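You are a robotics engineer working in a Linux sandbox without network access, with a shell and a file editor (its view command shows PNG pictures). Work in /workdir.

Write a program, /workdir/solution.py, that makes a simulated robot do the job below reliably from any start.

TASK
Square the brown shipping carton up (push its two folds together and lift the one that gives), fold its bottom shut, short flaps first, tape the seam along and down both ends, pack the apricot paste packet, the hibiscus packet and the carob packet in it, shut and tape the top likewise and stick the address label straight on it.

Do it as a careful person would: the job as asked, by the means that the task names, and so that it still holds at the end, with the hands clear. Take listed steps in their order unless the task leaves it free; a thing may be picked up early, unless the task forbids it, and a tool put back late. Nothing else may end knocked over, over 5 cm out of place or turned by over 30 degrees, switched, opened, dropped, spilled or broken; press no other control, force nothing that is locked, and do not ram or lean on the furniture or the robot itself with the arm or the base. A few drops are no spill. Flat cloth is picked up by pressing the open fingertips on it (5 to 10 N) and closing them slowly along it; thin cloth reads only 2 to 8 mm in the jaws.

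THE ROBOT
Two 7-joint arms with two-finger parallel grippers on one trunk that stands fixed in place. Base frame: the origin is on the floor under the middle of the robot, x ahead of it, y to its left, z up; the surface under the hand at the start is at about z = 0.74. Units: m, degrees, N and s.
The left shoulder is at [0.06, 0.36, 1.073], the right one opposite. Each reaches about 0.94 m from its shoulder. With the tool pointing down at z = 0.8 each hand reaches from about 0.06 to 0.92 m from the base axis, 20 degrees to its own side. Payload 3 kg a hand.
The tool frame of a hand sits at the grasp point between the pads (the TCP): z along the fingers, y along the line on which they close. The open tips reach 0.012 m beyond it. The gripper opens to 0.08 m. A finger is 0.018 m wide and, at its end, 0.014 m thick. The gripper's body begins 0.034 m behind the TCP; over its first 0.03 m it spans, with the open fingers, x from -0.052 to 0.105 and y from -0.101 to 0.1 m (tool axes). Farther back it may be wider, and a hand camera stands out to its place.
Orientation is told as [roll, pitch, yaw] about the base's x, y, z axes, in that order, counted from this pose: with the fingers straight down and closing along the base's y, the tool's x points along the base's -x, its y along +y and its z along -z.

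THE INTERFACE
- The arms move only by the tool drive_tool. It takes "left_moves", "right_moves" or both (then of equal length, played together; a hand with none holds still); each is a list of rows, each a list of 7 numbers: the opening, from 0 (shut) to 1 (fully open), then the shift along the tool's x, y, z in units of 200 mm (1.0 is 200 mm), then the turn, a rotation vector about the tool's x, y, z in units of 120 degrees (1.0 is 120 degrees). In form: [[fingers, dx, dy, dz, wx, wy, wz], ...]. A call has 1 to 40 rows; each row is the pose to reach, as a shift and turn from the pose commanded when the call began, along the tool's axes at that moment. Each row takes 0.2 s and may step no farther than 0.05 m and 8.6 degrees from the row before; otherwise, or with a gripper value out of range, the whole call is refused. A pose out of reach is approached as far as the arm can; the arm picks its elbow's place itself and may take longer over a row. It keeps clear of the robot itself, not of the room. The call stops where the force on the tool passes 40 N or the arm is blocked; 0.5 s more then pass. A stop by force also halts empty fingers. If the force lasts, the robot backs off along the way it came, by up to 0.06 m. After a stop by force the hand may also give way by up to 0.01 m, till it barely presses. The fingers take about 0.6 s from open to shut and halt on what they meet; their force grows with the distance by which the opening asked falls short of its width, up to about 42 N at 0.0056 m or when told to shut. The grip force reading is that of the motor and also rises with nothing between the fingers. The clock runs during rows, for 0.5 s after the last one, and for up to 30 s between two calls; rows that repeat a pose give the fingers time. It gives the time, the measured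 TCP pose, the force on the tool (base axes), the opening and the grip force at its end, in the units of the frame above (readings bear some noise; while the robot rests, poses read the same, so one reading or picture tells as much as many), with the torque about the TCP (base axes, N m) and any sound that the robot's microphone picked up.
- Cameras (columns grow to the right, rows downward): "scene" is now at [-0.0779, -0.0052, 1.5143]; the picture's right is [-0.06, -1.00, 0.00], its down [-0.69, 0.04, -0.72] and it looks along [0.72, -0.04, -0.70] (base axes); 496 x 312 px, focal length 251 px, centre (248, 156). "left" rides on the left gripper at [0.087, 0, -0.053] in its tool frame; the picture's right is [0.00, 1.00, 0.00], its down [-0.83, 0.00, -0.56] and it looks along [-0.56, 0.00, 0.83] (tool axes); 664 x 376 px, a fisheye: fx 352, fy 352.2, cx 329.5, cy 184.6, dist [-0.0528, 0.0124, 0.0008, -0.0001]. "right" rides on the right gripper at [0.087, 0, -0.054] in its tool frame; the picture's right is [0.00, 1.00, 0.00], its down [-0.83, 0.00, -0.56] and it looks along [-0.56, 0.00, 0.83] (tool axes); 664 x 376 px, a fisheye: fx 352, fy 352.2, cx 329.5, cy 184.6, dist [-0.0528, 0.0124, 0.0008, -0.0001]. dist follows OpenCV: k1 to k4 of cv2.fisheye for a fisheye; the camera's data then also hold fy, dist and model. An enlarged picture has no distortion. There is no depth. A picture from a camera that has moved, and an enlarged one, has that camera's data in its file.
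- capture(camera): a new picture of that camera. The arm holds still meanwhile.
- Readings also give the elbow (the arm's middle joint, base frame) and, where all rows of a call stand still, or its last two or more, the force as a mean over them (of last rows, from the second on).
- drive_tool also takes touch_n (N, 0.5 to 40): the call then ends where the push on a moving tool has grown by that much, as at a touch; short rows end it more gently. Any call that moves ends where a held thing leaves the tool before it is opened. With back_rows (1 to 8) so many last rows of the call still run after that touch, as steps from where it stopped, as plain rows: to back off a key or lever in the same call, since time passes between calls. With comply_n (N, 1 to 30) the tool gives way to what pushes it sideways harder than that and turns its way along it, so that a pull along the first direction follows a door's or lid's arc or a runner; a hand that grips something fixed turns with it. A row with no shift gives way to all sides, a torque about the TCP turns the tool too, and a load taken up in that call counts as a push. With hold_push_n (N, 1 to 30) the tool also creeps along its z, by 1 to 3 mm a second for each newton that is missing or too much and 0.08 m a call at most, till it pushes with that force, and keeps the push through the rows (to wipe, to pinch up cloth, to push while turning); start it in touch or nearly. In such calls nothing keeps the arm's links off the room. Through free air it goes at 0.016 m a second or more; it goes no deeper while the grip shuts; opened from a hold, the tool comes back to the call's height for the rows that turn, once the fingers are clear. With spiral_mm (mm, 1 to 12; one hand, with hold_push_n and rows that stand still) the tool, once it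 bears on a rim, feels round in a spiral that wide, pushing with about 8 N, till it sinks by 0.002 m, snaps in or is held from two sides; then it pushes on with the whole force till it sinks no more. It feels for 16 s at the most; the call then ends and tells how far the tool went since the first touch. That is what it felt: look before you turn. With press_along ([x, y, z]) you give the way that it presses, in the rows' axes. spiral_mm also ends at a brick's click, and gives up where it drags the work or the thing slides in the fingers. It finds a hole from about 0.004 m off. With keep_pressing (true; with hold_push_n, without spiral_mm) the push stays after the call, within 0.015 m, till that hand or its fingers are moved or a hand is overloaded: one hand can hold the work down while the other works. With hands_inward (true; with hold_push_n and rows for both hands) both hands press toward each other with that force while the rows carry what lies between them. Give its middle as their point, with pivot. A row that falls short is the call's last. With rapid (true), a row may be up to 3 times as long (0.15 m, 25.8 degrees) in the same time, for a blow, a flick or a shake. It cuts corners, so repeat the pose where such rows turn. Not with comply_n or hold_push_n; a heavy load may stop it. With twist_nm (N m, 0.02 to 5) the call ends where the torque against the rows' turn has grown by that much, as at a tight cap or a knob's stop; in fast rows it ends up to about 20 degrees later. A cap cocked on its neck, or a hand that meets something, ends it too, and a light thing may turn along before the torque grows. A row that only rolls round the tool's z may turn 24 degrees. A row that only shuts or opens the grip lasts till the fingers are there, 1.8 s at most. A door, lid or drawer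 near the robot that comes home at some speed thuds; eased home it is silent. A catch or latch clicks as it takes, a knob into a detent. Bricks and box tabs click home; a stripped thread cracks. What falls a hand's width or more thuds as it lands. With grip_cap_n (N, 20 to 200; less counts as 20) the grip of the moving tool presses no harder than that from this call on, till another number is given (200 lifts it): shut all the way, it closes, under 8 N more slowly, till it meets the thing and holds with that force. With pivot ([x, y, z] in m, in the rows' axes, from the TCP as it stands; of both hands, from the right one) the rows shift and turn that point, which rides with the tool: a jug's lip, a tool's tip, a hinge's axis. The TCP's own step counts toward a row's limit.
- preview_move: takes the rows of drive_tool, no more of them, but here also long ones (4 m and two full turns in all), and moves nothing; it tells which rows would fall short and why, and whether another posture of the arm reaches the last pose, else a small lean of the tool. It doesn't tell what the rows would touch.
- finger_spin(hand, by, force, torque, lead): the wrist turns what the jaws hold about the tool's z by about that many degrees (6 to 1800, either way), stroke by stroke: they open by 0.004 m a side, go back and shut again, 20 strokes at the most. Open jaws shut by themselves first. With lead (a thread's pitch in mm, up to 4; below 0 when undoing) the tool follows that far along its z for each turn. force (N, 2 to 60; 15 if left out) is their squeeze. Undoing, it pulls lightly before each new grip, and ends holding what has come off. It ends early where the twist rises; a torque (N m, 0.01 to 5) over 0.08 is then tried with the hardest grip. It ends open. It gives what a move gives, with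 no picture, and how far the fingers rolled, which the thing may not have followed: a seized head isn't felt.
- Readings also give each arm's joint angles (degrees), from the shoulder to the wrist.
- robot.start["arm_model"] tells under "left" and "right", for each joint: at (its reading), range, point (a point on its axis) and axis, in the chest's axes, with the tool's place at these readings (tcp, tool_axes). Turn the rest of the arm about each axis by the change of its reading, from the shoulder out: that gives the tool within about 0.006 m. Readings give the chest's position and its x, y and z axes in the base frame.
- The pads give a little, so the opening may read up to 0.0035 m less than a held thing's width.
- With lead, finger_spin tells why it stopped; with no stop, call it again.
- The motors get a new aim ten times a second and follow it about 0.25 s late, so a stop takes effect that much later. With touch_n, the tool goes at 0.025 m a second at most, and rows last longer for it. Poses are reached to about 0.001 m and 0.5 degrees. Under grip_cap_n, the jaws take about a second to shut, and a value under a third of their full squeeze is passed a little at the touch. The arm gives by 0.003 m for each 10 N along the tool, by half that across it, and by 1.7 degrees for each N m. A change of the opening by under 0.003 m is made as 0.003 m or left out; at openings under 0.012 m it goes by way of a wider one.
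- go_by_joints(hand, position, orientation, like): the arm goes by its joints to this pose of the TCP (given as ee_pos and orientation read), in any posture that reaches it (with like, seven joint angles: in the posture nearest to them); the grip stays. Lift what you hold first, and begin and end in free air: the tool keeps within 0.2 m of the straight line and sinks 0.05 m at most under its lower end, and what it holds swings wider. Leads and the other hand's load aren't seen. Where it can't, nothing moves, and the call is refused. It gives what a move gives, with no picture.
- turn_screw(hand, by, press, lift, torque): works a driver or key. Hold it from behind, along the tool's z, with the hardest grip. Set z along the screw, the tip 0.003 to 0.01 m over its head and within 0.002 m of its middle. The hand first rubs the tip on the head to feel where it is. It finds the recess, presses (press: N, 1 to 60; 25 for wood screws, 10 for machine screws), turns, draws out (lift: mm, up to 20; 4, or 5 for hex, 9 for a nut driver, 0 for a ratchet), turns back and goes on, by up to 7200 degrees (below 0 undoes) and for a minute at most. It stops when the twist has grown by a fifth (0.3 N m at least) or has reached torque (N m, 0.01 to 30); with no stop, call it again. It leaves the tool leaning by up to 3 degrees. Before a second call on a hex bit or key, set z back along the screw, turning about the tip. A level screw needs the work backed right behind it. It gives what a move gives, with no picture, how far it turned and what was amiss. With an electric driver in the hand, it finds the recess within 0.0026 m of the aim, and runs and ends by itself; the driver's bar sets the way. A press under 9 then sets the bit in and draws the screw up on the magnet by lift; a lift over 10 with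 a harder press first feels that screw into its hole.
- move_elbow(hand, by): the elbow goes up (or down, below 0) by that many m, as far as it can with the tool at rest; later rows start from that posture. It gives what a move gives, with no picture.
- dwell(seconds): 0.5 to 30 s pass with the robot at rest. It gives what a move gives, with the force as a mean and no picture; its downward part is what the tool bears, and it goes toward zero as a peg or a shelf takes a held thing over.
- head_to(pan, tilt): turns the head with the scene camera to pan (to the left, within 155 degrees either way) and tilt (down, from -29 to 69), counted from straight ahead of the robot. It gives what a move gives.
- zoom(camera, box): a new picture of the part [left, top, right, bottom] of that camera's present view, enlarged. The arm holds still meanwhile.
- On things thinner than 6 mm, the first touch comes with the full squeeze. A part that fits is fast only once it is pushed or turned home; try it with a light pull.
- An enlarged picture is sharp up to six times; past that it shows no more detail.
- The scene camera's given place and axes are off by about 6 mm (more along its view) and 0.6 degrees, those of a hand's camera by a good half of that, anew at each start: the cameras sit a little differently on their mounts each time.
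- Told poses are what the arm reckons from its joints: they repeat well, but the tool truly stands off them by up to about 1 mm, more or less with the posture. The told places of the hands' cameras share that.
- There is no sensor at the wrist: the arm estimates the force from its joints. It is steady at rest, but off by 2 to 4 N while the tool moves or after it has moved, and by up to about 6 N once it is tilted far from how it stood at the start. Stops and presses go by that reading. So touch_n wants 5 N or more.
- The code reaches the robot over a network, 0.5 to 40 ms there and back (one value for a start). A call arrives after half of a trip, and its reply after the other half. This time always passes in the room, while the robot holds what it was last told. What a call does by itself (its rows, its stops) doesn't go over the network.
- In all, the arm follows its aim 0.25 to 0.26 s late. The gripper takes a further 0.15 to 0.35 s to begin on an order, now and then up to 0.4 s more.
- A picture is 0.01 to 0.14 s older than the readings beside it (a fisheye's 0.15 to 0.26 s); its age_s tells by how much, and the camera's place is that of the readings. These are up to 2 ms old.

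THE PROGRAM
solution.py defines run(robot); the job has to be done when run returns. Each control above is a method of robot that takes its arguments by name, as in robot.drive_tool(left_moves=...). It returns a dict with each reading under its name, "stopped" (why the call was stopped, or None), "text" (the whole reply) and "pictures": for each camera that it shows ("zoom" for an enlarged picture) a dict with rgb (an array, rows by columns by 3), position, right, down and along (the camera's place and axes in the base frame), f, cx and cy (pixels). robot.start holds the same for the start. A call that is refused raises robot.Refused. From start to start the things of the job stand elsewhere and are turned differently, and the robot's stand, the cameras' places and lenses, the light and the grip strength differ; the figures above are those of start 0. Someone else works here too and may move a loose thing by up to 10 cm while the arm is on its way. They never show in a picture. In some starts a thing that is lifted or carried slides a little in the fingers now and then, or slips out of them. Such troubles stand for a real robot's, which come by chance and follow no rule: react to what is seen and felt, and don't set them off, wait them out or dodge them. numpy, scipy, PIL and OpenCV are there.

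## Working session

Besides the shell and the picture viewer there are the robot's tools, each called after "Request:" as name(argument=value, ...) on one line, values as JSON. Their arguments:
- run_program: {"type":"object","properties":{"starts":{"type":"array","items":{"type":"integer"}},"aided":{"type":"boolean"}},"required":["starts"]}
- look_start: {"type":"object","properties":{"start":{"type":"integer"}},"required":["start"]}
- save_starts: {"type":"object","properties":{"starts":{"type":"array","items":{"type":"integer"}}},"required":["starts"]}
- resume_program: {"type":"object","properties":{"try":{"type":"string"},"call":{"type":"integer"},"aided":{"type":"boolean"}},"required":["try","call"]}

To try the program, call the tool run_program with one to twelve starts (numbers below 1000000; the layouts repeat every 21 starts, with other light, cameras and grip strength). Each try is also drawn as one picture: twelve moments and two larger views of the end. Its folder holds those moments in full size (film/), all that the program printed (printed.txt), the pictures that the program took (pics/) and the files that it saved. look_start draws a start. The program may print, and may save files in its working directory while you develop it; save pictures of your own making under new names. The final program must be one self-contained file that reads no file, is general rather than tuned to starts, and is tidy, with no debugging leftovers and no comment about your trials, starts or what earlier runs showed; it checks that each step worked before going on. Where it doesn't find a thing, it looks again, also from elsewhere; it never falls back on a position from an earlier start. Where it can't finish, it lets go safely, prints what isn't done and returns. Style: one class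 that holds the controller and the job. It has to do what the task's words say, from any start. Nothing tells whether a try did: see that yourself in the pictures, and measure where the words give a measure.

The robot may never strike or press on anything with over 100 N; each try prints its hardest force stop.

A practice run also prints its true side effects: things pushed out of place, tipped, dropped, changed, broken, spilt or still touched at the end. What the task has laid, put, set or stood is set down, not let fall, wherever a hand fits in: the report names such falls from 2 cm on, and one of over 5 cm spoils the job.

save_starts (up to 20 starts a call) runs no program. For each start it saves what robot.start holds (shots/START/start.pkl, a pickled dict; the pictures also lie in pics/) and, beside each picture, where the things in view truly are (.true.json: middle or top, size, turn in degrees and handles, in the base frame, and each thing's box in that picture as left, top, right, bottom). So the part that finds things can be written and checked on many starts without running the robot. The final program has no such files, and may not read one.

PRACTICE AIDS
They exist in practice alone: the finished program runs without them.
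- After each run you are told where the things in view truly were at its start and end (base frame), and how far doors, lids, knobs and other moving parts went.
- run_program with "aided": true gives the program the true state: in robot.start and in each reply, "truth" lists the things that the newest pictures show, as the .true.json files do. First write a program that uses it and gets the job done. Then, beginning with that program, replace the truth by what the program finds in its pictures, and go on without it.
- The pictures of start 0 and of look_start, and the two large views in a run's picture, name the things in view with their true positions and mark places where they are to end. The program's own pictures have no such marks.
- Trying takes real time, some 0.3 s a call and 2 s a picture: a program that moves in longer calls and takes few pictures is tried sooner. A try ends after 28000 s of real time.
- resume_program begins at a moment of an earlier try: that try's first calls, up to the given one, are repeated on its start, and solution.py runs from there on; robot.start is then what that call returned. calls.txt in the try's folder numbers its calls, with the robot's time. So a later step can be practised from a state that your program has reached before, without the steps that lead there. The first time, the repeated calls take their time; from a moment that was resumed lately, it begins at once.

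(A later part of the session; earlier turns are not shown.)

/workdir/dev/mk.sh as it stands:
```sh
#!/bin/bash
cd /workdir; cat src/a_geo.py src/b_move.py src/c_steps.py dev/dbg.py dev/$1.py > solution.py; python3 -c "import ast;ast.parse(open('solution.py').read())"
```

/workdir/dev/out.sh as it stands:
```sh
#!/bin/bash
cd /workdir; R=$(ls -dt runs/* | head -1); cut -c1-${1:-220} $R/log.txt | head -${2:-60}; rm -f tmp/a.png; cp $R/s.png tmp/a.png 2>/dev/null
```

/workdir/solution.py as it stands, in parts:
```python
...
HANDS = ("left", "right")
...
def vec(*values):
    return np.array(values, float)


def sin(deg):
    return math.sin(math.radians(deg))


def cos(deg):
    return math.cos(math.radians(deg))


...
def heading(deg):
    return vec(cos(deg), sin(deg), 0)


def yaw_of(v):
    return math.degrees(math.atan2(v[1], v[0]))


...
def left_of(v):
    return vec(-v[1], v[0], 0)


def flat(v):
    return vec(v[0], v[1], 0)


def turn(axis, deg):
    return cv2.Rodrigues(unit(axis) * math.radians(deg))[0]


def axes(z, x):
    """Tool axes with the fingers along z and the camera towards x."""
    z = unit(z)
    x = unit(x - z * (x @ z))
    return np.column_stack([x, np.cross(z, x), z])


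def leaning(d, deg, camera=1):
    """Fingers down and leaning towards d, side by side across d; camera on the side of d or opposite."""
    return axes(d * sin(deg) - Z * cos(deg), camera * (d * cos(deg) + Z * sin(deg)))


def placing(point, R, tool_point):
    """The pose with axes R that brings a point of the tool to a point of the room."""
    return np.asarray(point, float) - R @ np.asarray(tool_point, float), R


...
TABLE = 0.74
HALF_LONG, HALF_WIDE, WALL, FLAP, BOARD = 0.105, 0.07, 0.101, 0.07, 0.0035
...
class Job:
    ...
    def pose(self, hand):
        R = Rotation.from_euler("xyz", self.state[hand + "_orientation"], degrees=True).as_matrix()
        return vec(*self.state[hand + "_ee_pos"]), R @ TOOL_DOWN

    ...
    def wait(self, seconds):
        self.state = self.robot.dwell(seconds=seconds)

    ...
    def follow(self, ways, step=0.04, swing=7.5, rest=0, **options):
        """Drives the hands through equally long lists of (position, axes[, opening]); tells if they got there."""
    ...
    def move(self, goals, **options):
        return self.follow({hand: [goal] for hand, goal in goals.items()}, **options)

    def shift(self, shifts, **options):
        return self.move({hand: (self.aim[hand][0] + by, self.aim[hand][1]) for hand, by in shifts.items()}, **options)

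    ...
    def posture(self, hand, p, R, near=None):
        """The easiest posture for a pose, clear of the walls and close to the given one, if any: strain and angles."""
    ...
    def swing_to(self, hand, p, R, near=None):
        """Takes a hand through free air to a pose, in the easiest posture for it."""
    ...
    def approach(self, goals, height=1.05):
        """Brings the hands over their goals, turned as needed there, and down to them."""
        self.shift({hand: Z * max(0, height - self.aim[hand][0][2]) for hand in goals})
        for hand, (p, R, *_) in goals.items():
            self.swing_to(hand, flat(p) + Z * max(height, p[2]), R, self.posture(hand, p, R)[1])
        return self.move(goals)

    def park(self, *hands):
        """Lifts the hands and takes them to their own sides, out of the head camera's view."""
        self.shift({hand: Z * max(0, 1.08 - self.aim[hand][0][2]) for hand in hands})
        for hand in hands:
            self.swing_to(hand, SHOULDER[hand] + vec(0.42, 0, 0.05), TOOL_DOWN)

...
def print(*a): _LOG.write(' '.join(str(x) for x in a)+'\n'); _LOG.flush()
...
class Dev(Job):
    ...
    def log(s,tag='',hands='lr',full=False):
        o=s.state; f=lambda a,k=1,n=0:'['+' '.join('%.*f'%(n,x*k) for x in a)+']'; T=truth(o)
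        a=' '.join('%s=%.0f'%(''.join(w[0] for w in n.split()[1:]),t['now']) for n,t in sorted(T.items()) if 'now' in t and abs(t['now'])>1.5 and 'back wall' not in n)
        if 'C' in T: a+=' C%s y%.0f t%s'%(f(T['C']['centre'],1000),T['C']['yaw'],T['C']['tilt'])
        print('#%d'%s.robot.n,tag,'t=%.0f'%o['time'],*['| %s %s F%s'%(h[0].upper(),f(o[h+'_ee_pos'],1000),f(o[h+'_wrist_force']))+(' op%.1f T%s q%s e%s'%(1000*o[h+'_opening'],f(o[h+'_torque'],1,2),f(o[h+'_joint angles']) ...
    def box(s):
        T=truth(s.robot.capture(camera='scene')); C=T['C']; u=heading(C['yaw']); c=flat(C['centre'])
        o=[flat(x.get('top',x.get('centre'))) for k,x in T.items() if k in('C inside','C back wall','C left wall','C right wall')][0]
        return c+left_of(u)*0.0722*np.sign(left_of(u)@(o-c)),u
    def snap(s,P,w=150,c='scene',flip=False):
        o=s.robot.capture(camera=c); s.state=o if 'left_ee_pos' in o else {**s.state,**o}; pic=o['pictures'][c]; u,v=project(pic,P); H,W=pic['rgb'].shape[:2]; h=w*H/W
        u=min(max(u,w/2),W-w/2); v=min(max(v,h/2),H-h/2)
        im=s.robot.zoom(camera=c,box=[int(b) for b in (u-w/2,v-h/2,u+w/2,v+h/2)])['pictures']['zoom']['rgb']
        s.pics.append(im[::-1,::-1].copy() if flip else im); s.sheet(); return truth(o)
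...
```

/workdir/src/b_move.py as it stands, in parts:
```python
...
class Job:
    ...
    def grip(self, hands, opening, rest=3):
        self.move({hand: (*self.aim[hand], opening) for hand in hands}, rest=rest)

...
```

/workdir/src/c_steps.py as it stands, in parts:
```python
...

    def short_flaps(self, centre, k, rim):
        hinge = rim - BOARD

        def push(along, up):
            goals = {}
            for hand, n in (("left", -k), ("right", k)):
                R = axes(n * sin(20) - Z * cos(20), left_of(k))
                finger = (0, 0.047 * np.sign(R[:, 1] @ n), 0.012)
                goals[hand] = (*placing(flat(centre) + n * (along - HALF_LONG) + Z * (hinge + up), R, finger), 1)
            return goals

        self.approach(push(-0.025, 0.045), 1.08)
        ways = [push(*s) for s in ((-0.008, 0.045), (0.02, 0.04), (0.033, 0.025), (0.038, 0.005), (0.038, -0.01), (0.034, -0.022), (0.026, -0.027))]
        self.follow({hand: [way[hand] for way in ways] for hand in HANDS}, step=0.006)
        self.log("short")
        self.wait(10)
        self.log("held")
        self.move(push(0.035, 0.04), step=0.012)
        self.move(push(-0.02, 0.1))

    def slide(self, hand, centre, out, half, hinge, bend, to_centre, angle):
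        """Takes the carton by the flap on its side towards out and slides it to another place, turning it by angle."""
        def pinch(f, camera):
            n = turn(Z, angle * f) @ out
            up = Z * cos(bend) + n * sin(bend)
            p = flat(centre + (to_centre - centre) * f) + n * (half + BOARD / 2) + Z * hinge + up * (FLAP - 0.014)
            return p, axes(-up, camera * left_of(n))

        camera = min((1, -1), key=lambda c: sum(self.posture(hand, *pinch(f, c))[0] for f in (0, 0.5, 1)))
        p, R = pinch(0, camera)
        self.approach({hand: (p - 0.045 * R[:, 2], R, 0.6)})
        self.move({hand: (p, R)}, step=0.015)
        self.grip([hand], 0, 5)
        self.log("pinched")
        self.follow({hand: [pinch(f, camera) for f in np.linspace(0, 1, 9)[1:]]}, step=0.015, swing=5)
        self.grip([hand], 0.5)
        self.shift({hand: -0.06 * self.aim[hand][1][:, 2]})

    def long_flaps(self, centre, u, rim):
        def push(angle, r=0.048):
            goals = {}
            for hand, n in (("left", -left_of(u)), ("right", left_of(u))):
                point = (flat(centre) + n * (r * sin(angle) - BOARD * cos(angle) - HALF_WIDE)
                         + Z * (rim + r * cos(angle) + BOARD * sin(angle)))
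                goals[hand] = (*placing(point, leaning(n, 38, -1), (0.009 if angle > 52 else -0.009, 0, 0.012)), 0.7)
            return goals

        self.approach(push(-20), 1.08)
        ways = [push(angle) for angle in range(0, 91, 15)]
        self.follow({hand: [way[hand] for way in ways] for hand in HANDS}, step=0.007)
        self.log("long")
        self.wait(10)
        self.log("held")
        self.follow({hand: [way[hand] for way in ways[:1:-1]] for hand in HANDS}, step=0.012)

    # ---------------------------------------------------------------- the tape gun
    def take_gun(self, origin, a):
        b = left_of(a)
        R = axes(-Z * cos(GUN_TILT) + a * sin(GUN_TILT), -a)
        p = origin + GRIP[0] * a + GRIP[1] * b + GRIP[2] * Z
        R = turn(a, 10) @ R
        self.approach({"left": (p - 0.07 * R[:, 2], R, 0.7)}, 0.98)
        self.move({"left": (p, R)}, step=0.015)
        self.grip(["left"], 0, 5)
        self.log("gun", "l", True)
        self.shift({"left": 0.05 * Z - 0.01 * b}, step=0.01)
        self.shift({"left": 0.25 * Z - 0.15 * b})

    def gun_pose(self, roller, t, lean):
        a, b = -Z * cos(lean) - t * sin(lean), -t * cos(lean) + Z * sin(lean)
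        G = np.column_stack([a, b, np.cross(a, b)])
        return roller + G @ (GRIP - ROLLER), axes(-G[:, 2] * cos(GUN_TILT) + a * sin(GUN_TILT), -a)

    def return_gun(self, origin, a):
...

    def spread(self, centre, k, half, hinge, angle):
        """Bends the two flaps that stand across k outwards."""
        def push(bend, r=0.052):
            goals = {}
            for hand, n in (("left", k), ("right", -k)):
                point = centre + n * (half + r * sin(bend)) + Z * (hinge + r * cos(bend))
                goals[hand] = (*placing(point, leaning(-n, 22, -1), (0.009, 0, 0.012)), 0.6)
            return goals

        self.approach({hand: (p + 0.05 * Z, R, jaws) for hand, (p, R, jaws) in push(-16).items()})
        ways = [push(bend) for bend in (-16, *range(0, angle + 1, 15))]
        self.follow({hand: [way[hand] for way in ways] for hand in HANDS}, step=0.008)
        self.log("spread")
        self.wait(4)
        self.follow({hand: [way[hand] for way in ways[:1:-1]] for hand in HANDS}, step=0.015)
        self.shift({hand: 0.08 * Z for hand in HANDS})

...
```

View /workdir/tmp/a.png

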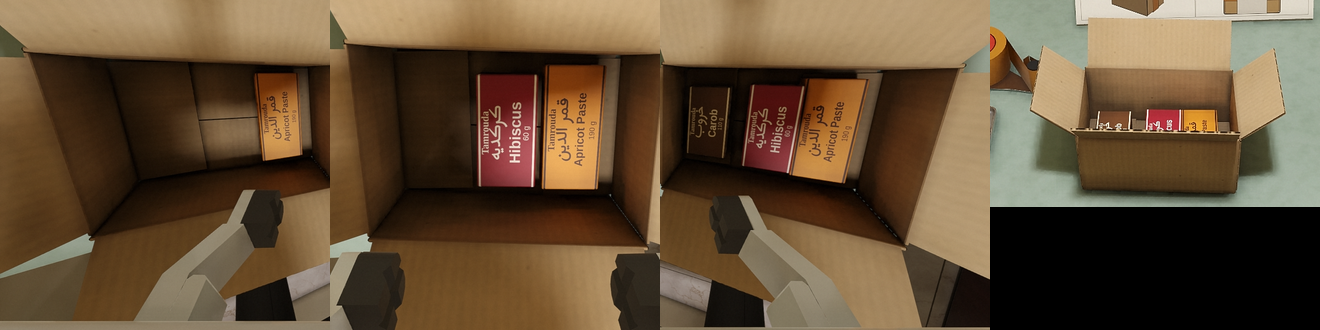

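```bash
cd /workdir; python3 - <<'E'
s=open('src/c_steps.py').read()
i=s.index('    def short_flaps('); k=s.index('    def slide(')
s=s[:i]+'''    def short_flaps(self, centre, k, rim):
        hinge = rim - BOARD

        def push(along, up, jaws=1.0):
            goals = {}
            for hand, n in (("left", -k), ("right", k)):
                R = axes(n * sin(20) - Z * cos(20), left_of(k))
                finger = (0, (0.007 + 0.04 * jaws) * np.sign(R[:, 1] @ n), 0.012)
                goals[hand] = (*placing(flat(centre) + n * (along - HALF_LONG) + Z * (hinge + up), R, finger), jaws)
            return goals

        self.approach(push(-0.075, 0.022, 0.2), 1.08)
        ways = [push(*s) for s in ((-0.05, 0.024, 0.2), (-0.03, 0.038, 0.6), (-0.008, 0.045), (0.02, 0.04), (0.033, 0.025), (0.038, 0.005), (0.038, -0.01), (0.034, -0.022), (0.026, -0.027))]
        self.follow({hand: [way[hand] for way in ways] for hand in HANDS}, step=0.006)
        self.log("short")
        self.wait(10)
        self.log("held")
        self.move(push(0.035, 0.04), step=0.012)
        self.move(push(-0.02, 0.1))

'''+s[k:]
s=s.replace('''        self.approach(push(-20), 1.08)
        ways = [push(angle) for angle in range(0, 91, 15)]
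        self.follow({hand: [way[hand] for way in ways] for hand in HANDS}, step=0.007)
        self.log("long")
        self.wait(10)
        self.log("held")
        self.follow({hand: [way[hand] for way in ways[:1:-1]] for hand in HANDS}, step=0.012)
''','''        self.approach(push(-70, 0.08), 1.08)
        ways = [push(angle) for angle in range(-45, 91, 15)]
        self.follow({hand: [way[hand] for way in ways] for hand in HANDS}, step=0.007)
        self.log("long")
        self.wait(10)
        self.log("held")
        self.follow({hand: [way[hand] for way in ways[:4:-1]] for hand in HANDS}, step=0.012)
''')
i=s.index('    def spread(')
s=s[:i]+'''    def tape(self, centre, t, top):
        end, radius, leg = HALF_LONG + BOARD, 0.0125, 0.06
        n = left_of(t)
        off = np.zeros(2)

        def gun(s, h, lean, along=0.0, down=0.0):
            point = centre + (s + off[0]) * t + (top + h + off[1]) * Z
            push = along * t - down * Z
            arm = point - self.gun_pose(point, t, lean)[0]
            return self.gun_pose(point + 0.03 * np.cross(np.cross(arm, push), arm) + 0.00025 * push, t, lean)

        def roller():
            p, R = self.pose("left")
            p0, R0 = self.gun_pose(np.zeros(3), t, 0)
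            point = p - R @ R0.T @ p0 - centre
            return vec(point @ t, point[2] - top)

        def lg(tag):
            self.log("%s %s" % (tag, np.round(1000 * roller(), 1)))

        def hold(h):
            return (*placing(centre + 0.052 * t + (top + h) * Z, leaning(turn(Z, 55) @ t, 45), (-0.009, 0, 0.012)), 1)

        def straddle(h):
            return (*placing(centre - 0.055 * t + (top + h) * Z, leaning(t, 0, -1), (0, 0, 0.012)), 1)

        self.move({"left": (vec(0.68, 0.25, 1.2), self.aim["left"][1])})
        self.swing_to("left", *gun(-0.16, 0.08, -10), self.posture("left", *gun(0, 0, 20))[1])
        self.follow({"left": [gun(-0.15, 0, -25), gun(-0.14, -leg, -25)]}, step=0.02)
        p, R, jaws = hold(0.07)
        self.approach({"right": (p - 0.08 * n, R, jaws)})
        self.move({"right": hold(0.06)})
        self.move({"right": hold(-0.006)}, step=0.006)
        lg("hold")
        self.move({"left": gun(-end - radius, -leg, -25, 6)}, step=0.002)
        lg("wall")
        corner = [gun(-end - radius * cos(a), radius * sin(a), -25, 5 * cos(a), 5 * sin(a)) for a in (0, 30, 60, 90)]
        self.follow({"left": [*corner, gun(-0.075, radius, -25, 0, 5)]}, step=0.003)
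        lg("top")
        self.shift({"right": 0.03 * Z}, step=0.01)
        self.shift({"right": 0.05 * Z - 0.15 * n})
        lg("free")
        self.follow({"left": [gun(s, radius, min(50, -25 + (s + 0.075) * 500), 0, 5) for s in np.linspace(-0.065, 0.095, 9)]}, step=0.004)
        lg("rolled")
        p, R, jaws = straddle(0.08)
        self.approach({"right": (p - 0.15 * n, R, jaws)}, 1.0)
        self.move({"right": straddle(0.06)})
        self.move({"right": straddle(-0.005)}, step=0.006)
        lg("straddle")
        corner = [gun(end + radius * sin(a), radius * cos(a), 50, -4 * sin(a), 4 * cos(a)) for a in (0, 30, 60, 90)]
        self.follow({"left": [*corner, gun(end + radius, -leg, 50, -4)]}, step=0.003)
        lg("down")
        self.move({"left": gun(end + radius, -leg, 36, -3)}, swing=2)
        lg("cut")
        self.move({"left": gun(end + radius + 0.03, -leg, 36)}, step=0.004)
        self.move({"left": gun(end + radius + 0.03, 0.05, 36)}, step=0.01)
        self.shift({"right": 0.05 * Z})
        self.shift({"right": 0.05 * Z - 0.2 * n})

'''+s[i:]
open('src/c_steps.py','w').write(s)
E
tail -4 runs/031_start0/calls.txt; grep -n "straddle\|0.055" runs/02[5-8]_start0/solution.py | grep -v "^.*def " | tail -5 | cut -c1-260
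cat > dev/f9.py <<'E'
def run(robot):
    j=Dev(robot); j.robot.n=290; j.jaws={h:0.6 for h in HANDS}; j.walls=[(vec(0,0.535,0),-Y),(vec(0,-0.71,0),Y)]; rim=TABLE+WALL+BOARD
    c,u=j.box(); u=u*np.sign(u[1]); print(c,u)
    j.short_flaps(c,-u,rim); j.snap(c+rim*Z); j.log('short done'); j.park('right')
    c,u=j.box(); u=u*np.sign(u[1]); to=vec(0.68,-0.03,0)
    j.slide('left',c,left_of(u),HALF_WIDE,rim,39,to,25-yaw_of(u)); j.snap(c+rim*Z); j.log('slid')
    c,u=j.box(); t=u*np.sign(u[0]); print(c,yaw_of(t))
    j.long_flaps(c,t,rim); j.shift({'left':0.08*Z+0.05*left_of(t),'right':0.08*Z-0.05*left_of(t)}); j.snap(c+rim*Z); j.log('long done')
    j.park('right'); j.take_gun(vec(0.895,0.301,0.769),heading(-91))
    c,u=j.box(); t=u*np.sign(u[0]); print(c,yaw_of(t))
    j.tape(c,t,rim+BOARD); j.snap(c+rim*Z,110)
    j.shift({'left':0.1*Z}); j.park('right')
    j.return_gun(vec(0.897,0.298,0.769),heading(-91)); j.park('left'); T=j.snap(c+rim*Z,110); print(T.get('address label'))
E
dev/mk.sh f9
```

```text
291 502.4 s drive_tool
292 506.5 s go_by_joints
293 506.5 s capture
294 506.5 s zoom
runs/026_start0/solution.py:418:    j.move({'right':hold(0.055)}); j.move({'right':hold(-0.006)},step=0.006); lg('hold')
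runs/027_start0/solution.py:417:    R=leaning(t,0,-1); hold=lambda h:(*placing(c-0.055*t+(top+h)*Z,R,(0,0,0.012)),1)
runs/027_start0/solution.py:425:    j.move({'left':G(0.135,-0.055,20)},step=0.004); lg('away')
```

```bash
cd /workdir; sed -n 414,421p runs/027_start0/solution.py | cut -c1-330; sed -i 's/j.robot.n=290/j.robot.n=292/' dev/f9.py; dev/mk.sh f9
```

```text
        print(j.robot.n,tag,'s=%.1f n=%.1f h=%.1f'%(1000*P@t,1000*P@n,1000*(P[2]-top)),'F t%.1f n%.1f z%.1f'%(f@t,f@n,f[2]),'T%.2f'%(vec(*j.state['left_torque'])@n),'R t%.1f n%.1f z%.1f'%(g@t,g@n,g[2]),a,T.get('C',{}).get('centre'),j.state.get('sound'))
    for s,l in ((0.03,25),(0.06,37),(0.095,50)):
        j.move({'left':G(s,0.008,l)},step=0.004,swing=3); lg('on')
    R=leaning(t,0,-1); hold=lambda h:(*placing(c-0.055*t+(top+h)*Z,R,(0,0,0.012)),1)
    j.move({'right':(hold(0.08)[0]-0.12*n,j.aim['right'][1])}); j.swing_to('right',hold(0.08)[0]-0.1*n,R); j.move({'right':hold(0.03)}); j.move({'right':hold(-0.005)},step=0.005); lg('hold')
    for s,h in ((0.105,0.008),(0.112,0.004),(0.115,-0.004),(0.115,-0.02),(0.115,-0.035),(0.115,-0.05)):
        j.move({'left':G(s,h,50)},step=0.003); lg('down')
    j.snap(c+0.12*t+rim*Z,90)
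```

Request:
resume_program(try="031_start0", call=292, aided=true)

```text
start 0: the program crashed; ended at 511 s after 2 calls; force stops 0; side effects: apricot paste packet was let fall 3 cm into its place; hibiscus packet was let fall 3 cm into its place; carob packet was let fall 3 cm into its place; picture: runs/032_start0/film.png
truly, at the start (base frame, m): brown shipping carton middle [0.688, 0.038, 0.742], turned -85.0 degrees; apricot paste packet middle [0.73, 0.441, 0.759], turned -1.0 degrees; brown shipping carton inside top [0.643, 0.034, 0.813], turned -85.0 degrees; hibiscus packet middle [0.729, 0.356, 0.764], turned -1.0 degrees; carob packet middle [0.727, 0.271, 0.762], turned -1.0 degrees; address label middle [0.637, -0.451, 0.815], turned -73.0 degrees; brown shipping carton back wall middle [0.7, -0.102, 0.751], turned to 178.0 degrees (shut 90.0, open 0.0); brown shipping carton back bottom flap middle [0.614, -0.109, 0.751], turned to 0.0 degrees (shut 90.0, open 0.0); brown shipping carton back top flap middle [0.786, -0.094, 0.751], turned to 0.0 degrees (shut 90.0, open 0.0); packet tray middle [0.729, 0.356, 0.746], turned -91.0 degrees; brown shipping carton front bottom flap middle [0.602, 0.03, 0.742], turned to 0.0 degrees (shut 90.0, open 0.0); brown shipping carton left wall middle [0.685, 0.073, 0.748], turned to 2.0 degrees (shut 90.0, open 0.0); brown shipping carton front top flap middle [0.774, 0.045, 0.742], turned to 0.0 degrees (shut 90.0, open 0.0); brown shipping carton left bottom flap middle [0.603, 0.066, 0.748], turned to 0.0 degrees (shut 90.0, open 0.0); label feeder middle [0.662, -0.443, 0.777], turned -73.0 degrees; brown shipping carton left top flap middle [0.767, 0.08, 0.748], turned to 0.0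 degrees (shut 90.0, open 0.0)
truly, at the end (base frame, m): brown shipping carton middle [0.764, -0.03, 0.792], turned -95.0 degrees; apricot paste packet middle [0.69, -0.084, 0.762], turned -4.0 degrees; brown shipping carton inside top [0.692, -0.023, 0.748], turned -95.0 degrees; hibiscus packet middle [0.693, -0.031, 0.764], turned -4.0 degrees; carob packet middle [0.7, 0.042, 0.765], turned -4.0 degrees; address label middle [0.637, -0.451, 0.815], turned -73.0 degrees; brown shipping carton right top flap middle [0.681, -0.16, 0.862], turned to -49.4 degrees (shut 90.0, open 0.0); label feeder middle [0.662, -0.443, 0.777], turned -73.0 degrees; brown shipping carton left top flap middle [0.703, 0.107, 0.862], turned to -49.3 degrees (shut 90.0, open 0.0); brown shipping carton back top flap middle [0.598, -0.02, 0.871], turned to -39.2 degrees (shut 90.0, open 0.0); brown shipping carton right wall middle [0.682, -0.132, 0.792], turned to 87.5 degrees (shut 90.0, open 0.0)
truly, parts that move: brown shipping carton back wall turns from 90 (shut) to 0 (open) degrees: 178 at the start, 92.5 to 178 on the way, 92.5 at the end; brown shipping carton back bottom flap turns from 90 (shut) to 0 (open) degrees: 0 at the start, 0 to 90 on the way, 90 at the end; brown shipping carton back top flap turns from 90 (shut) to 0 (open) degrees: 0 at the start, -48.9 to 0 on the way, -39.2 at the end; brown shipping carton front bottom flap turns from 90 (shut) to 0 (open) degrees: 0 at the start, 0 to 90.1 on the way, 90.1 at the end; brown shipping carton left wall turns from 90 (shut) to 0 (open) degrees: 2 at the start, 2 to 87.5 on the way, 87.5 at the end; brown shipping carton front top flap turns from 90 (shut) to 0 (open) degrees: 0 at the start, -38.9 to 0 on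 the way, -38.8 at the end; brown shipping carton left bottom flap turns from 90 (shut) to 0 (open) degrees: 0 at the start, 0 to 89.8 on the way, 89.8 at the end; brown shipping carton left top flap turns from 90 (shut) to 0 (open) degrees: 0 at the start, -49.5 to 0 on the way, -49.3 at the end
Traceback (most recent call last):
  File "solution.py", line 559, in run
    j.short_flaps(c,-u,rim); j.snap(c+rim*Z); j.log('short done'); j.park('right')
    ~~~~~~~~~~~~~^^^^^^^^^^
  File "solution.py", line 342, in short_flaps
    self.approach(push(-0.075, 0.022, 0.2), 1.08)
    ~~~~~~~~~~~~~^^^^^^^^^^^^^^^^^^^^^^^^^^^^^^^^
  File "solution.py", line 262, in approach
    self.swing_to(hand, flat(p) + Z * max(height, p[2]), R, self.posture(hand, p, R)[1])
    ~~~~~~~~~~~~~^^^^^^^^^^^^^^^^^^^^^^^^^^^^^^^^^^^^^^^^^^^^^^^^^^^^^^^^^^^^^^^^^^^^^^^
  File "solution.py", line 248, in swing_to
    raise Failed(f"the {hand} hand cannot reach {np.round(p, 2)}")
<run_path>.Failed: the left hand cannot reach [ 0.67 -0.22  1.08]
```

```bash
cd /workdir; dev/out.sh 200 | sed 's/bbf=90 //;s/fbf=90 //;s/lbf=90 //;s/rbf=90 //;s/lw=88 //;s/rw=88 //'
```

```text
[ 0.69207474 -0.02370736  0.        ] [ 0.08715574  0.9961947  -0.        ]
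```

```bash
cd /workdir; sed -i 's/j.short_flaps(c,-u,rim)/j.short_flaps(c,u,rim)/' dev/f9.py; dev/mk.sh f9
```

```text
(no output)
```

Request:
resume_program(try="031_start0", call=292, aided=true)

```text
start 0: the program ran to its end; ended at 722 s after 95 calls; force stops 1, the hardest at 44 N; side effects: none; picture: runs/033_start0/film.png
truly, at the start (base frame, m): brown shipping carton middle [0.688, 0.038, 0.742], turned -85.0 degrees; apricot paste packet middle [0.73, 0.441, 0.759], turned -1.0 degrees; brown shipping carton inside top [0.643, 0.034, 0.813], turned -85.0 degrees; hibiscus packet middle [0.729, 0.356, 0.764], turned -1.0 degrees; carob packet middle [0.727, 0.271, 0.762], turned -1.0 degrees; address label middle [0.637, -0.451, 0.815], turned -73.0 degrees; brown shipping carton back wall middle [0.7, -0.102, 0.751], turned to 178.0 degrees (shut 90.0, open 0.0); brown shipping carton back bottom flap middle [0.614, -0.109, 0.751], turned to 0.0 degrees (shut 90.0, open 0.0); brown shipping carton back top flap middle [0.786, -0.094, 0.751], turned to 0.0 degrees (shut 90.0, open 0.0); packet tray middle [0.729, 0.356, 0.746], turned -91.0 degrees; brown shipping carton front bottom flap middle [0.602, 0.03, 0.742], turned to 0.0 degrees (shut 90.0, open 0.0); brown shipping carton left wall middle [0.685, 0.073, 0.748], turned to 2.0 degrees (shut 90.0, open 0.0); brown shipping carton front top flap middle [0.774, 0.045, 0.742], turned to 0.0 degrees (shut 90.0, open 0.0); brown shipping carton left bottom flap middle [0.603, 0.066, 0.748], turned to 0.0 degrees (shut 90.0, open 0.0); label feeder middle [0.662, -0.443, 0.777], turned -73.0 degrees; brown shipping carton left top flap middle [0.767, 0.08, 0.748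], turned to 0.0 degrees (shut 90.0, open 0.0)
truly, at the end (base frame, m): brown shipping carton middle [0.714, -0.115, 0.792], turned -162.0 degrees; apricot paste packet middle [0.638, -0.07, 0.762], turned -72.0 degrees; brown shipping carton inside top [0.692, -0.047, 0.748], turned -162.0 degrees; hibiscus packet middle [0.687, -0.05, 0.763], turned -72.0 degrees; carob packet middle [0.756, -0.026, 0.765], turned -72.0 degrees; address label middle [0.637, -0.451, 0.815], turned -73.0 degrees; label feeder middle [0.662, -0.443, 0.777], turned -73.0 degrees; brown shipping carton right top flap middle [0.623, -0.069, 0.841], turned to 87.4 degrees (shut 90.0, open 0.0); brown shipping carton front top flap middle [0.706, -0.088, 0.865], turned to 51.5 degrees (shut 90.0, open 0.0); brown shipping carton right wall middle [0.59, -0.08, 0.792], turned to 89.2 degrees (shut 90.0, open 0.0)
truly, parts that move: brown shipping carton back wall turns from 90 (shut) to 0 (open) degrees: 178 at the start, 90.8 to 178 on the way, 90.8 at the end; brown shipping carton back bottom flap turns from 90 (shut) to 0 (open) degrees: 0 at the start, 0 to 90 on the way, 90 at the end; brown shipping carton back top flap turns from 90 (shut) to 0 (open) degrees: 0 at the start, -39.2 to 87.8 on the way, 51.4 at the end; brown shipping carton front bottom flap turns from 90 (shut) to 0 (open) degrees: 0 at the start, 0 to 90.1 on the way, 90 at the end; brown shipping carton left wall turns from 90 (shut) to 0 (open) degrees: 2 at the start, 2 to 89.2 on the way, 89.2 at the end; brown shipping carton front top flap turns from 90 (shut) to 0 (open) degrees: 0 at the start, -38.8 to 87.9 on the way, 51.5 at the end; brown shipping carton left bottom flap turns from 90 (shut)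 to 0 (open) degrees: 0 at the start, 0 to 89.8 on the way, 89.7 at the end; brown shipping carton left top flap turns from 90 (shut) to 0 (open) degrees: 0 at the start, -49.3 to 138.4 on the way, 87.4 at the end
```

```bash
cd /workdir; cat > dev/out.sh <<'E'
#!/bin/bash
cd /workdir; R=$(ls -dt runs/* | head -1); sed 's/bbf=90 //;s/fbf=90 //;s/lbf=90 //;s/rbf=90 //;s/lw=88 //;s/rw=88 //' $R/log.txt | cut -c1-${1:-220} | head -${2:-60}; rm -f tmp/a.png; cp $R/s.png tmp/a.png 2>/dev/null
E
dev/out.sh 200
```

```text
[ 0.69207474 -0.02370736  0.        ] [ 0.08715574  0.9961947  -0.        ]
#298 short t=523 | L [702 99 810] F[1 -6 1] | R [681 -148 810] F[1 3 2] | ftf=-39 ltf=138 rtf=140 C[765 -27 792] y-95 t90
#299 held t=534 | L [702 99 810] F[1 -5 1] | R [681 -148 810] F[0 3 2] | ftf=-39 ltf=138 rtf=142 C[765 -27 792] y-95 t90
#303 short done t=536 | L [708 149 936] F[1 0 0] | R [676 -197 935] F[0 1 -1] | btf=-39 ftf=-39 ltf=83 rtf=85 C[765 -27 792] y-95 t90
#312 pinched t=554 | L [586 -11 887] F[0 -1 -1] | R [480 -360 1124] F[-1 -1 -1] | btf=-38 ftf=-39 ltf=83 rtf=85 C[765 -27 792] y-95 t90
#317 slid t=561 | L [618 102 934] F[1 -0 -1] | R [480 -359 1123] F[-1 -0 -1] | btf=-38 ftf=-39 ltf=83 rtf=85 C[713 -94 792] y-154 t90
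[ 0.6813496  -0.02910707  0.        ] 25.999999999999993
   NOTE 319 drive_tool ['left hand out of reach, approached as far as the arm can: row 2 (row 2: joint 5, 6 at its end (1 is at the shoulder); short by 0.0']
#327 long t=582 | L [672 -8 865] F[0 5 5] | R [692 -50 867] F[1 -4 4] | btf=83 ftf=81 ltf=89 lw=89 rtf=89 rw=89 C[711 -91 792] y-154 t90
#328 held t=592 | L [672 -8 865] F[0 5 4] | R [692 -49 867] F[1 -4 4] | btf=84 ftf=82 ltf=89 lw=89 rtf=89 rw=89 C[711 -91 792] y-154 t90
#332 long done t=596 | L [631 73 971] F[2 2 -0] | R [730 -130 971] F[-1 0 -1] | btf=49 ftf=47 ltf=87 lw=89 rtf=87 rw=89 C[710 -91 792] y-154 t90
#339 gun t=611 | L [880 359 776] F[-1 1 -1] op24.1 T[-0.07 0.18 -0.09] q[2 73 -1 48 -11 51 -82] e[39 35 109] | btf=49 ltf=87 lw=89 C[710 -91 792] y-154 t90
   NOTE 341 drive_tool ['stopped in row 5 (left hand): the held thing left the tool; the commanded pose is now the measured one']
[ 0.6783496  -0.02610707  0.        ] 25.999999999999993
#352 hold [-140.4  -60.7] t=634 | L [448 -130 951] F[3 2 -3] | R [725 -3 862] F[-1 2 9] | btf=87 ftf=87 ltf=90 lw=89 rtf=90 C[711 -91 792] y-154 t90
#353 wall [-115.4  -58. ] t=637 | L [470 -119 954] F[2 1 -2] | R [725 -3 862] F[-1 2 8] | btf=88 ftf=88 ltf=90 lw=89 rtf=90 C[710 -91 792] y-154 t90
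#354 top [-78.6   9.1] t=645 | L [504 -104 1021] F[3 3 -1] | R [725 -3 861] F[-1 2 8] | btf=88 ftf=88 ltf=90 lw=89 rtf=90 C[710 -91 792] y-154 t90
#356 free [-78.7   9.1] t=648 | L [504 -104 1021] F[2 2 -2] | R [790 -140 936] F[-0 -1 -1] | btf=51 ftf=42 ltf=87 lw=89 rtf=87 rw=89 C[715 -115 792] y-162 t90
#359 rolled [97.9  8. ] t=671 | L [879 79 1008] F[4 1 -2] | R [790 -140 936] F[-1 -1 -0] | btf=51 ftf=42 ltf=87 lw=89 rtf=87 rw=89 C[715 -115 792] y-162 t90
#364 straddle [97.5  8.4] t=680 | L [879 78 1008] F[2 1 -1] | R [630 -50 861] F[-4 -2 13] | btf=74 ftf=85 ltf=89 rtf=89 rw=89 C[715 -115 792] y-162 t90
#365 down [117.2 -57.9] t=687 | L [896 87 942] F[3 1 0] | R [630 -50 861] F[-3 -2 12] | btf=74 ftf=86 ltf=89 rtf=89 rw=89 C[715 -115 792] y-162 t90
#366 cut [117.1 -58.5] t=689 | L [860 70 968] F[4 4 -3] | R [630 -50 861] F[-2 -1 12] | btf=74 ftf=86 ltf=89 rtf=89 rw=89 C[715 -115 792] y-162 t90
   NOTE 380 drive_tool ['stopped in row 8 (left hand): the force on the tool passed its limit at 44 N (the readings are from after the stop); the commanded']
#380 gun down t=714 | L [885 356 809] F[-2 -0 4] op0.0 T[-0.31 0.16 -0.12] q[0 70 3 49 -15 52 -80] e[38 35 111] | btf=51 ltf=87 lw=89 C[714 -115 792] y-162 t90
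{'name': 'address label', 'centre': [0.637, -0.451, 0.815], 'size': [0.076, 0.114, 0.0], 'yaw': -73.0, 'tilt': 0, 'foot_top_z': [0.814, 0.816]}
```

```bash
cd /workdir; python3 - <<'E'
s=open('src/c_steps.py').read()
s=s.replace('''        self.grip(["left"], 0, 5)
        self.log("gun", "l", True)''','''        self.move({"left": (p, R, 0)}, rest=5, grip_cap_n=200)
        self.log("gun", "l", True)''')
open('src/c_steps.py','w').write(s)
E
cat > dev/f9.py <<'E'
def run(robot):
    j=Dev(robot); j.robot.n=332; j.jaws={h:0.7 for h in HANDS}; j.walls=[(vec(0,0.535,0),-Y),(vec(0,-0.71,0),Y)]; rim=TABLE+WALL+BOARD
    j.park('right'); j.take_gun(vec(0.895,0.301,0.769),heading(-91))
    c,u=j.box(); t=u*np.sign(u[0]); print(c,yaw_of(t))
    j.tape(c,t,rim+BOARD); j.snap(c+rim*Z,110)
    j.shift({'left':0.1*Z}); j.park('right')
    j.return_gun(vec(0.897,0.298,0.769),heading(-91)); j.park('left'); T=j.snap(c+rim*Z,110); print(T.get('address label')); print(T.get('red tape gun'))
    j.snap(vec(0.637,-0.451,0.815),85)
E
dev/mk.sh f9; sed -n 330,334p runs/033_start0/calls.txt
```

```text
330 595.8 s drive_tool
331 595.8 s capture
332 595.8 s zoom
333 597.1 s drive_tool
334 600.5 s go_by_joints
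```

Request:
resume_program(try="033_start0", call=332, aided=true)

```text
start 0: the program crashed; ended at 705 s after 45 calls; force stops 0; side effects: parcel gun is still touched; picture: runs/034_start0/film.png
truly, at the start (base frame, m): brown shipping carton middle [0.688, 0.038, 0.742], turned -85.0 degrees; apricot paste packet middle [0.73, 0.441, 0.759], turned -1.0 degrees; brown shipping carton inside top [0.643, 0.034, 0.813], turned -85.0 degrees; hibiscus packet middle [0.729, 0.356, 0.764], turned -1.0 degrees; carob packet middle [0.727, 0.271, 0.762], turned -1.0 degrees; address label middle [0.637, -0.451, 0.815], turned -73.0 degrees; brown shipping carton back wall middle [0.7, -0.102, 0.751], turned to 178.0 degrees (shut 90.0, open 0.0); brown shipping carton back bottom flap middle [0.614, -0.109, 0.751], turned to 0.0 degrees (shut 90.0, open 0.0); brown shipping carton back top flap middle [0.786, -0.094, 0.751], turned to 0.0 degrees (shut 90.0, open 0.0); packet tray middle [0.729, 0.356, 0.746], turned -91.0 degrees; brown shipping carton front bottom flap middle [0.602, 0.03, 0.742], turned to 0.0 degrees (shut 90.0, open 0.0); brown shipping carton left wall middle [0.685, 0.073, 0.748], turned to 2.0 degrees (shut 90.0, open 0.0); brown shipping carton front top flap middle [0.774, 0.045, 0.742], turned to 0.0 degrees (shut 90.0, open 0.0); brown shipping carton left bottom flap middle [0.603, 0.066, 0.748], turned to 0.0 degrees (shut 90.0, open 0.0); label feeder middle [0.662, -0.443, 0.777], turned -73.0 degrees; brown shipping carton left top flap middle [0.767, 0.08, 0.748], turned to 0.0 degrees (shut 90.0, open 0.0)
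truly, at the end (base frame, m): brown shipping carton middle [0.972, 0.025, 0.792], turned -159.0 degrees; apricot paste packet middle [0.894, 0.066, 0.762], turned -69.0 degrees; brown shipping carton inside top [0.946, 0.092, 0.748], turned -159.0 degrees; hibiscus packet middle [0.942, 0.088, 0.763], turned -69.0 degrees; carob packet middle [1.015, 0.118, 0.765], turned -70.0 degrees; address label middle [0.637, -0.451, 0.815], turned -73.0 degrees; red tape gun middle [0.821, 0.123, 1.158], turned 24.0 degrees; brown shipping carton right top flap middle [0.879, 0.067, 0.839], turned to 89.7 degrees (shut 90.0, open 0.0); brown shipping carton back top flap middle [0.932, 0.125, 0.844], turned to 88.9 degrees (shut 90.0, open 0.0); brown shipping carton front top flap middle [0.959, 0.058, 0.843], turned to 90.0 degrees (shut 90.0, open 0.0); brown shipping carton right wall middle [0.846, 0.054, 0.792], turned to 89.2 degrees (shut 90.0, open 0.0); label feeder middle [0.662, -0.443, 0.777], turned -73.0 degrees; brown shipping carton left top flap middle [1.012, 0.117, 0.839], turned to 89.7 degrees (shut 90.0, open 0.0); brown shipping carton back wall middle [0.919, 0.159, 0.792], turned to 90.8 degrees (shut 90.0, open 0.0); brown shipping carton right bottom flap middle [0.879, 0.067, 0.745], turned to 89.7 degrees (shut 90.0, open 0.0)
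truly, parts that move: brown shipping carton back wall turns from 90 (shut) to 0 (open) degrees: 178 at the start, 90.7 to 178 on the way, 90.8 at the end; brown shipping carton back bottom flap turns from 90 (shut) to 0 (open) degrees: 0 at the start, 0 to 90 on the way, 90 at the end; brown shipping carton back top flap turns from 90 (shut) to 0 (open) degrees: 0 at the start, -39.2 to 89.2 on the way, 88.9 at the end; brown shipping carton front bottom flap turns from 90 (shut) to 0 (open) degrees: 0 at the start, 0 to 90.1 on the way, 90 at the end; brown shipping carton left wall turns from 90 (shut) to 0 (open) degrees: 2 at the start, 2 to 89.3 on the way, 89.2 at the end; brown shipping carton front top flap turns from 90 (shut) to 0 (open) degrees: 0 at the start, -38.8 to 90.2 on the way, 90 at the end; brown shipping carton left bottom flap turns from 90 (shut) to 0 (open) degrees: 0 at the start, 0 to 89.8 on the way, 89.7 at the end; brown shipping carton left top flap turns from 90 (shut) to 0 (open) degrees: 0 at the start, -49.3 to 138.4 on the way, 89.7 at the end
Traceback (most recent call last):
  File "solution.py", line 562, in run
    j.return_gun(vec(0.897,0.298,0.769),heading(-91)); j.park('left'); T=j.snap(c+rim*Z,110); print(T.get('address label')); print(T.get('red tape gun'))
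    ~~~~~~~~~~~~^^^^^^^^^^^^^^^^^^^^^^^^^^^^^^^^^^^^^
  File "solution.py", line 409, in return_gun
    self.swing_to("left", vec(0.68, 0.25, 1.2), R, self.posture("left", p, R)[1])
    ~~~~~~~~~~~~~^^^^^^^^^^^^^^^^^^^^^^^^^^^^^^^^^^^^^^^^^^^^^^^^^^^^^^^^^^^^^^^^
  File "solution.py", line 254, in swing_to
    self.state = self.robot.go_by_joints(hand=hand, position=[via[0], via[1], max(via[2], low)],
                 ~~~~~~~~~~~~~~~~~~~~~~~^^^^^^^^^^^^^^^^^^^^^^^^^^^^^^^^^^^^^^^^^^^^^^^^^^^^^^^^
  File "solution.py", line 530, in f
    s.n+=1; out=getattr(s.r,name)(**kw)
                ~~~~~~~~~~~~~~~~~^^^^^^
Refused: it found no way there; nothing moved
```

```bash
cd /workdir; dev/out.sh 200
```

```text
#339 gun t=609 | L [880 360 777] F[1 1 -0] op21.9 T[0.12 0.17 -0.15] q[2 73 -1 47 -12 51 -81] e[39 35 109] | btf=49 ltf=87 lw=89 C[710 -91 792] y-154 t90
[ 0.6783496  -0.02610707  0.        ] 25.999999999999993
#352 hold [-143.1  -60.5] t=634 | L [446 -130 952] F[3 2 -6] | R [724 -4 862] F[-2 3 8] | btf=87 ftf=87 ltf=90 lw=89 rtf=90 C[711 -91 792] y-154 t90
   NOTE 353 drive_tool ['heard: rip']
#353 wall [-123.   -59.3] t=637 | L [468 -120 956] F[-2 -1 -6] | R [724 -4 862] F[-2 2 8] | btf=87 ftf=87 ltf=90 lw=89 rtf=90 C[711 -91 792] y-154 t90
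   NOTE 354 drive_tool ['heard: snap, rip, rip']
#354 top [-88.6   7.5] t=645 | L [500 -106 1023] F[-5 -0 -1] | R [726 -6 860] F[2 0 4] | btf=89 ftf=89 ltf=90 lw=89 rtf=90 C[732 -83 792] y-156 t90
#356 free [-79.9   8.6] t=648 | L [503 -103 1021] F[2 4 -6] | R [790 -140 937] F[-1 -1 -1] | btf=89 ftf=89 ltf=90 lw=89 rtf=90 rw=89 C[739 -79 792] y-156 t90
#359 rolled [96.1  5.5] t=671 | L [877 80 1004] F[2 1 -5] | R [790 -141 937] F[-1 -2 -2] | btf=89 ftf=89 ltf=90 lw=89 rtf=90 rw=89 C[892 -15 792] y-160 t90
#364 straddle [96.1  5.6] t=680 | L [877 80 1005] F[2 0 -4] | R [630 -51 855] F[-1 -1 -0] | btf=89 ftf=89 ltf=90 lw=89 rtf=90 rw=89 C[892 -15 792] y-160 t90
   NOTE 365 drive_tool ['heard: rip, snap']
#365 down [107.2 -50.7] t=687 | L [893 86 943] F[-1 0 7] | R [629 -51 855] F[-1 -2 -1] | btf=89 ftf=90 ltf=90 lw=89 rtf=90 rw=89 C[919 -4 792] y-161 t90
#366 cut [110.5 -58.9] t=689 | L [858 69 965] F[1 2 -2] | R [630 -51 855] F[-1 -2 -1] | btf=89 ftf=90 ltf=90 lw=89 rtf=90 rw=89 C[919 -4 792] y-161 t90
```

```bash
cd /workdir; ls runs/034_start0/film; grep -v NOTE runs/026_start0/log.txt | cut -c1-150 | head -18; python3 - <<'E'
from PIL import Image
import glob
fs=sorted(glob.glob('/workdir/runs/034_start0/film/*.png'))
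print(Image.open(fs[0]).size)
E
```

```text
00_505s.png
01_534s.png
02_534s.png
03_562s.png
04_592s.png
05_614s.png
06_614s.png
07_646s.png
08_687s.png
09_697s.png
10_697s.png
11_705s.png
118 hold s=-139.7 n=-0.5 h=-51.5 F t3.9 n1.5 z-6.2 T0.24 R t-1.9 n1.9 z17.3 bbf=90 fbf=90 lbf=90 [0.65, 0.035, 0.861] None
119 near s=-128.2 n=-0.6 h=-51.9 F t2.7 n0.2 z-5.4 T0.24 R t-2.2 n1.8 z17.5 bbf=90 fbf=90 lbf=90 [0.65, 0.035, 0.861] None
120 press s=-120.7 n=-0.7 h=-51.6 F t2.2 n1.0 z-6.0 T0.37 R t-2.5 n1.6 z17.9 bbf=90 fbf=90 lbf=90 [0.65, 0.035, 0.861] None
121 press s=-116.6 n=-0.7 h=-51.6 F t2.2 n0.5 z-6.0 T0.36 R t-1.8 n1.6 z17.4 bbf=90 fbf=90 lbf=90 [0.65, 0.035, 0.861] None
122 press s=-116.3 n=-1.0 h=-54.5 F t-1.3 n0.6 z-4.9 T0.91 R t-1.5 n1.3 z17.1 bbf=90 fbf=90 lbf=90 [0.65, 0.035, 0.861] None
123 up s=-116.0 n=-1.1 h=-43.2 F t0.5 n0.2 z-8.4 T0.87 R t-1.3 n1.2 z17.2 bbf=90 fbf=90 lbf=90 [0.65, 0.035, 0.861] None
124 up s=-115.9 n=-0.2 h=-28.0 F t-0.2 n0.7 z-6.9 T0.81 R t-1.0 n1.4 z17.2 bbf=90 fbf=90 lbf=90 [0.651, 0.035, 0.861] None
125 up s=-115.8 n=-0.5 h=-13.3 F t-0.3 n-0.5 z-7.2 T0.73 R t-1.1 n1.1 z17.2 bbf=90 fbf=90 lbf=90 [0.651, 0.035, 0.861] None
126 up s=-115.6 n=-0.2 h=-4.8 F t-1.1 n0.7 z-6.6 T1.00 R t-0.4 n0.8 z16.6 bbf=90 fbf=90 lbf=90 [0.651, 0.035, 0.861] None
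127 on s=-111.4 n=-1.3 h=4.0 F t1.6 n0.4 z-4.9 T0.33 R t-0.9 n1.2 z17.1 bbf=90 fbf=90 lbf=90 [0.651, 0.035, 0.861] None
128 on s=-108.4 n=-2.5 h=8.2 F t-2.7 n0.5 z-3.2 T0.83 R t-0.3 n1.1 z16.8 bbf=90 fbf=90 lbf=90 [0.651, 0.035, 0.861] None
129 on s=-88.1 n=-0.8 h=12.0 F t4.1 n1.1 z-2.6 T-0.37 R t-1.1 n1.0 z17.2 bbf=90 fbf=90 lbf=90 [0.651, 0.035, 0.861] None
130 on s=-73.5 n=-0.6 h=11.8 F t3.0 n0.6 z-1.6 T-0.32 R t-1.1 n1.0 z17.3 bbf=90 fbf=90 lbf=90 [0.651, 0.035, 0.861] None
133 off s=-72.0 n=-0.4 h=12.0 F t3.9 n1.2 z-2.4 T-0.31 R t0.3 n-0.3 z-0.3 bbf=90 fbf=90 lbf=90 [0.65, 0.035, 0.861] None
134 off s=-72.4 n=-0.8 h=11.7 F t3.9 n0.7 z-2.0 T-0.37 R t0.4 n-0.4 z-0.9 bbf=90 fbf=90 lbf=90 [0.65, 0.036, 0.861] None
137 on s=-56.4 n=-0.1 h=11.1 F t3.1 n-0.3 z-3.3 T-0.11 R t0.2 n-0.8 z-0.4 bbf=90 fbf=90 lbf=90 [0.65, 0.037, 0.861] None
138 on s=-36.7 n=-0.7 h=10.7 F t2.3 n-0.2 z1.3 T-0.23 R t0.2 n-0.8 z-0.5 bbf=90 fbf=90 lbf=90 [0.65, 0.037, 0.861] None
139 on s=-18.5 n=-1.2 h=10.0 F t1.4 n0.6 z0.3 T0.05 R t0.6 n-0.8 z-1.1 bbf=90 fbf=90 lbf=90 [0.65, 0.037, 0.861] None
(640, 400)
```

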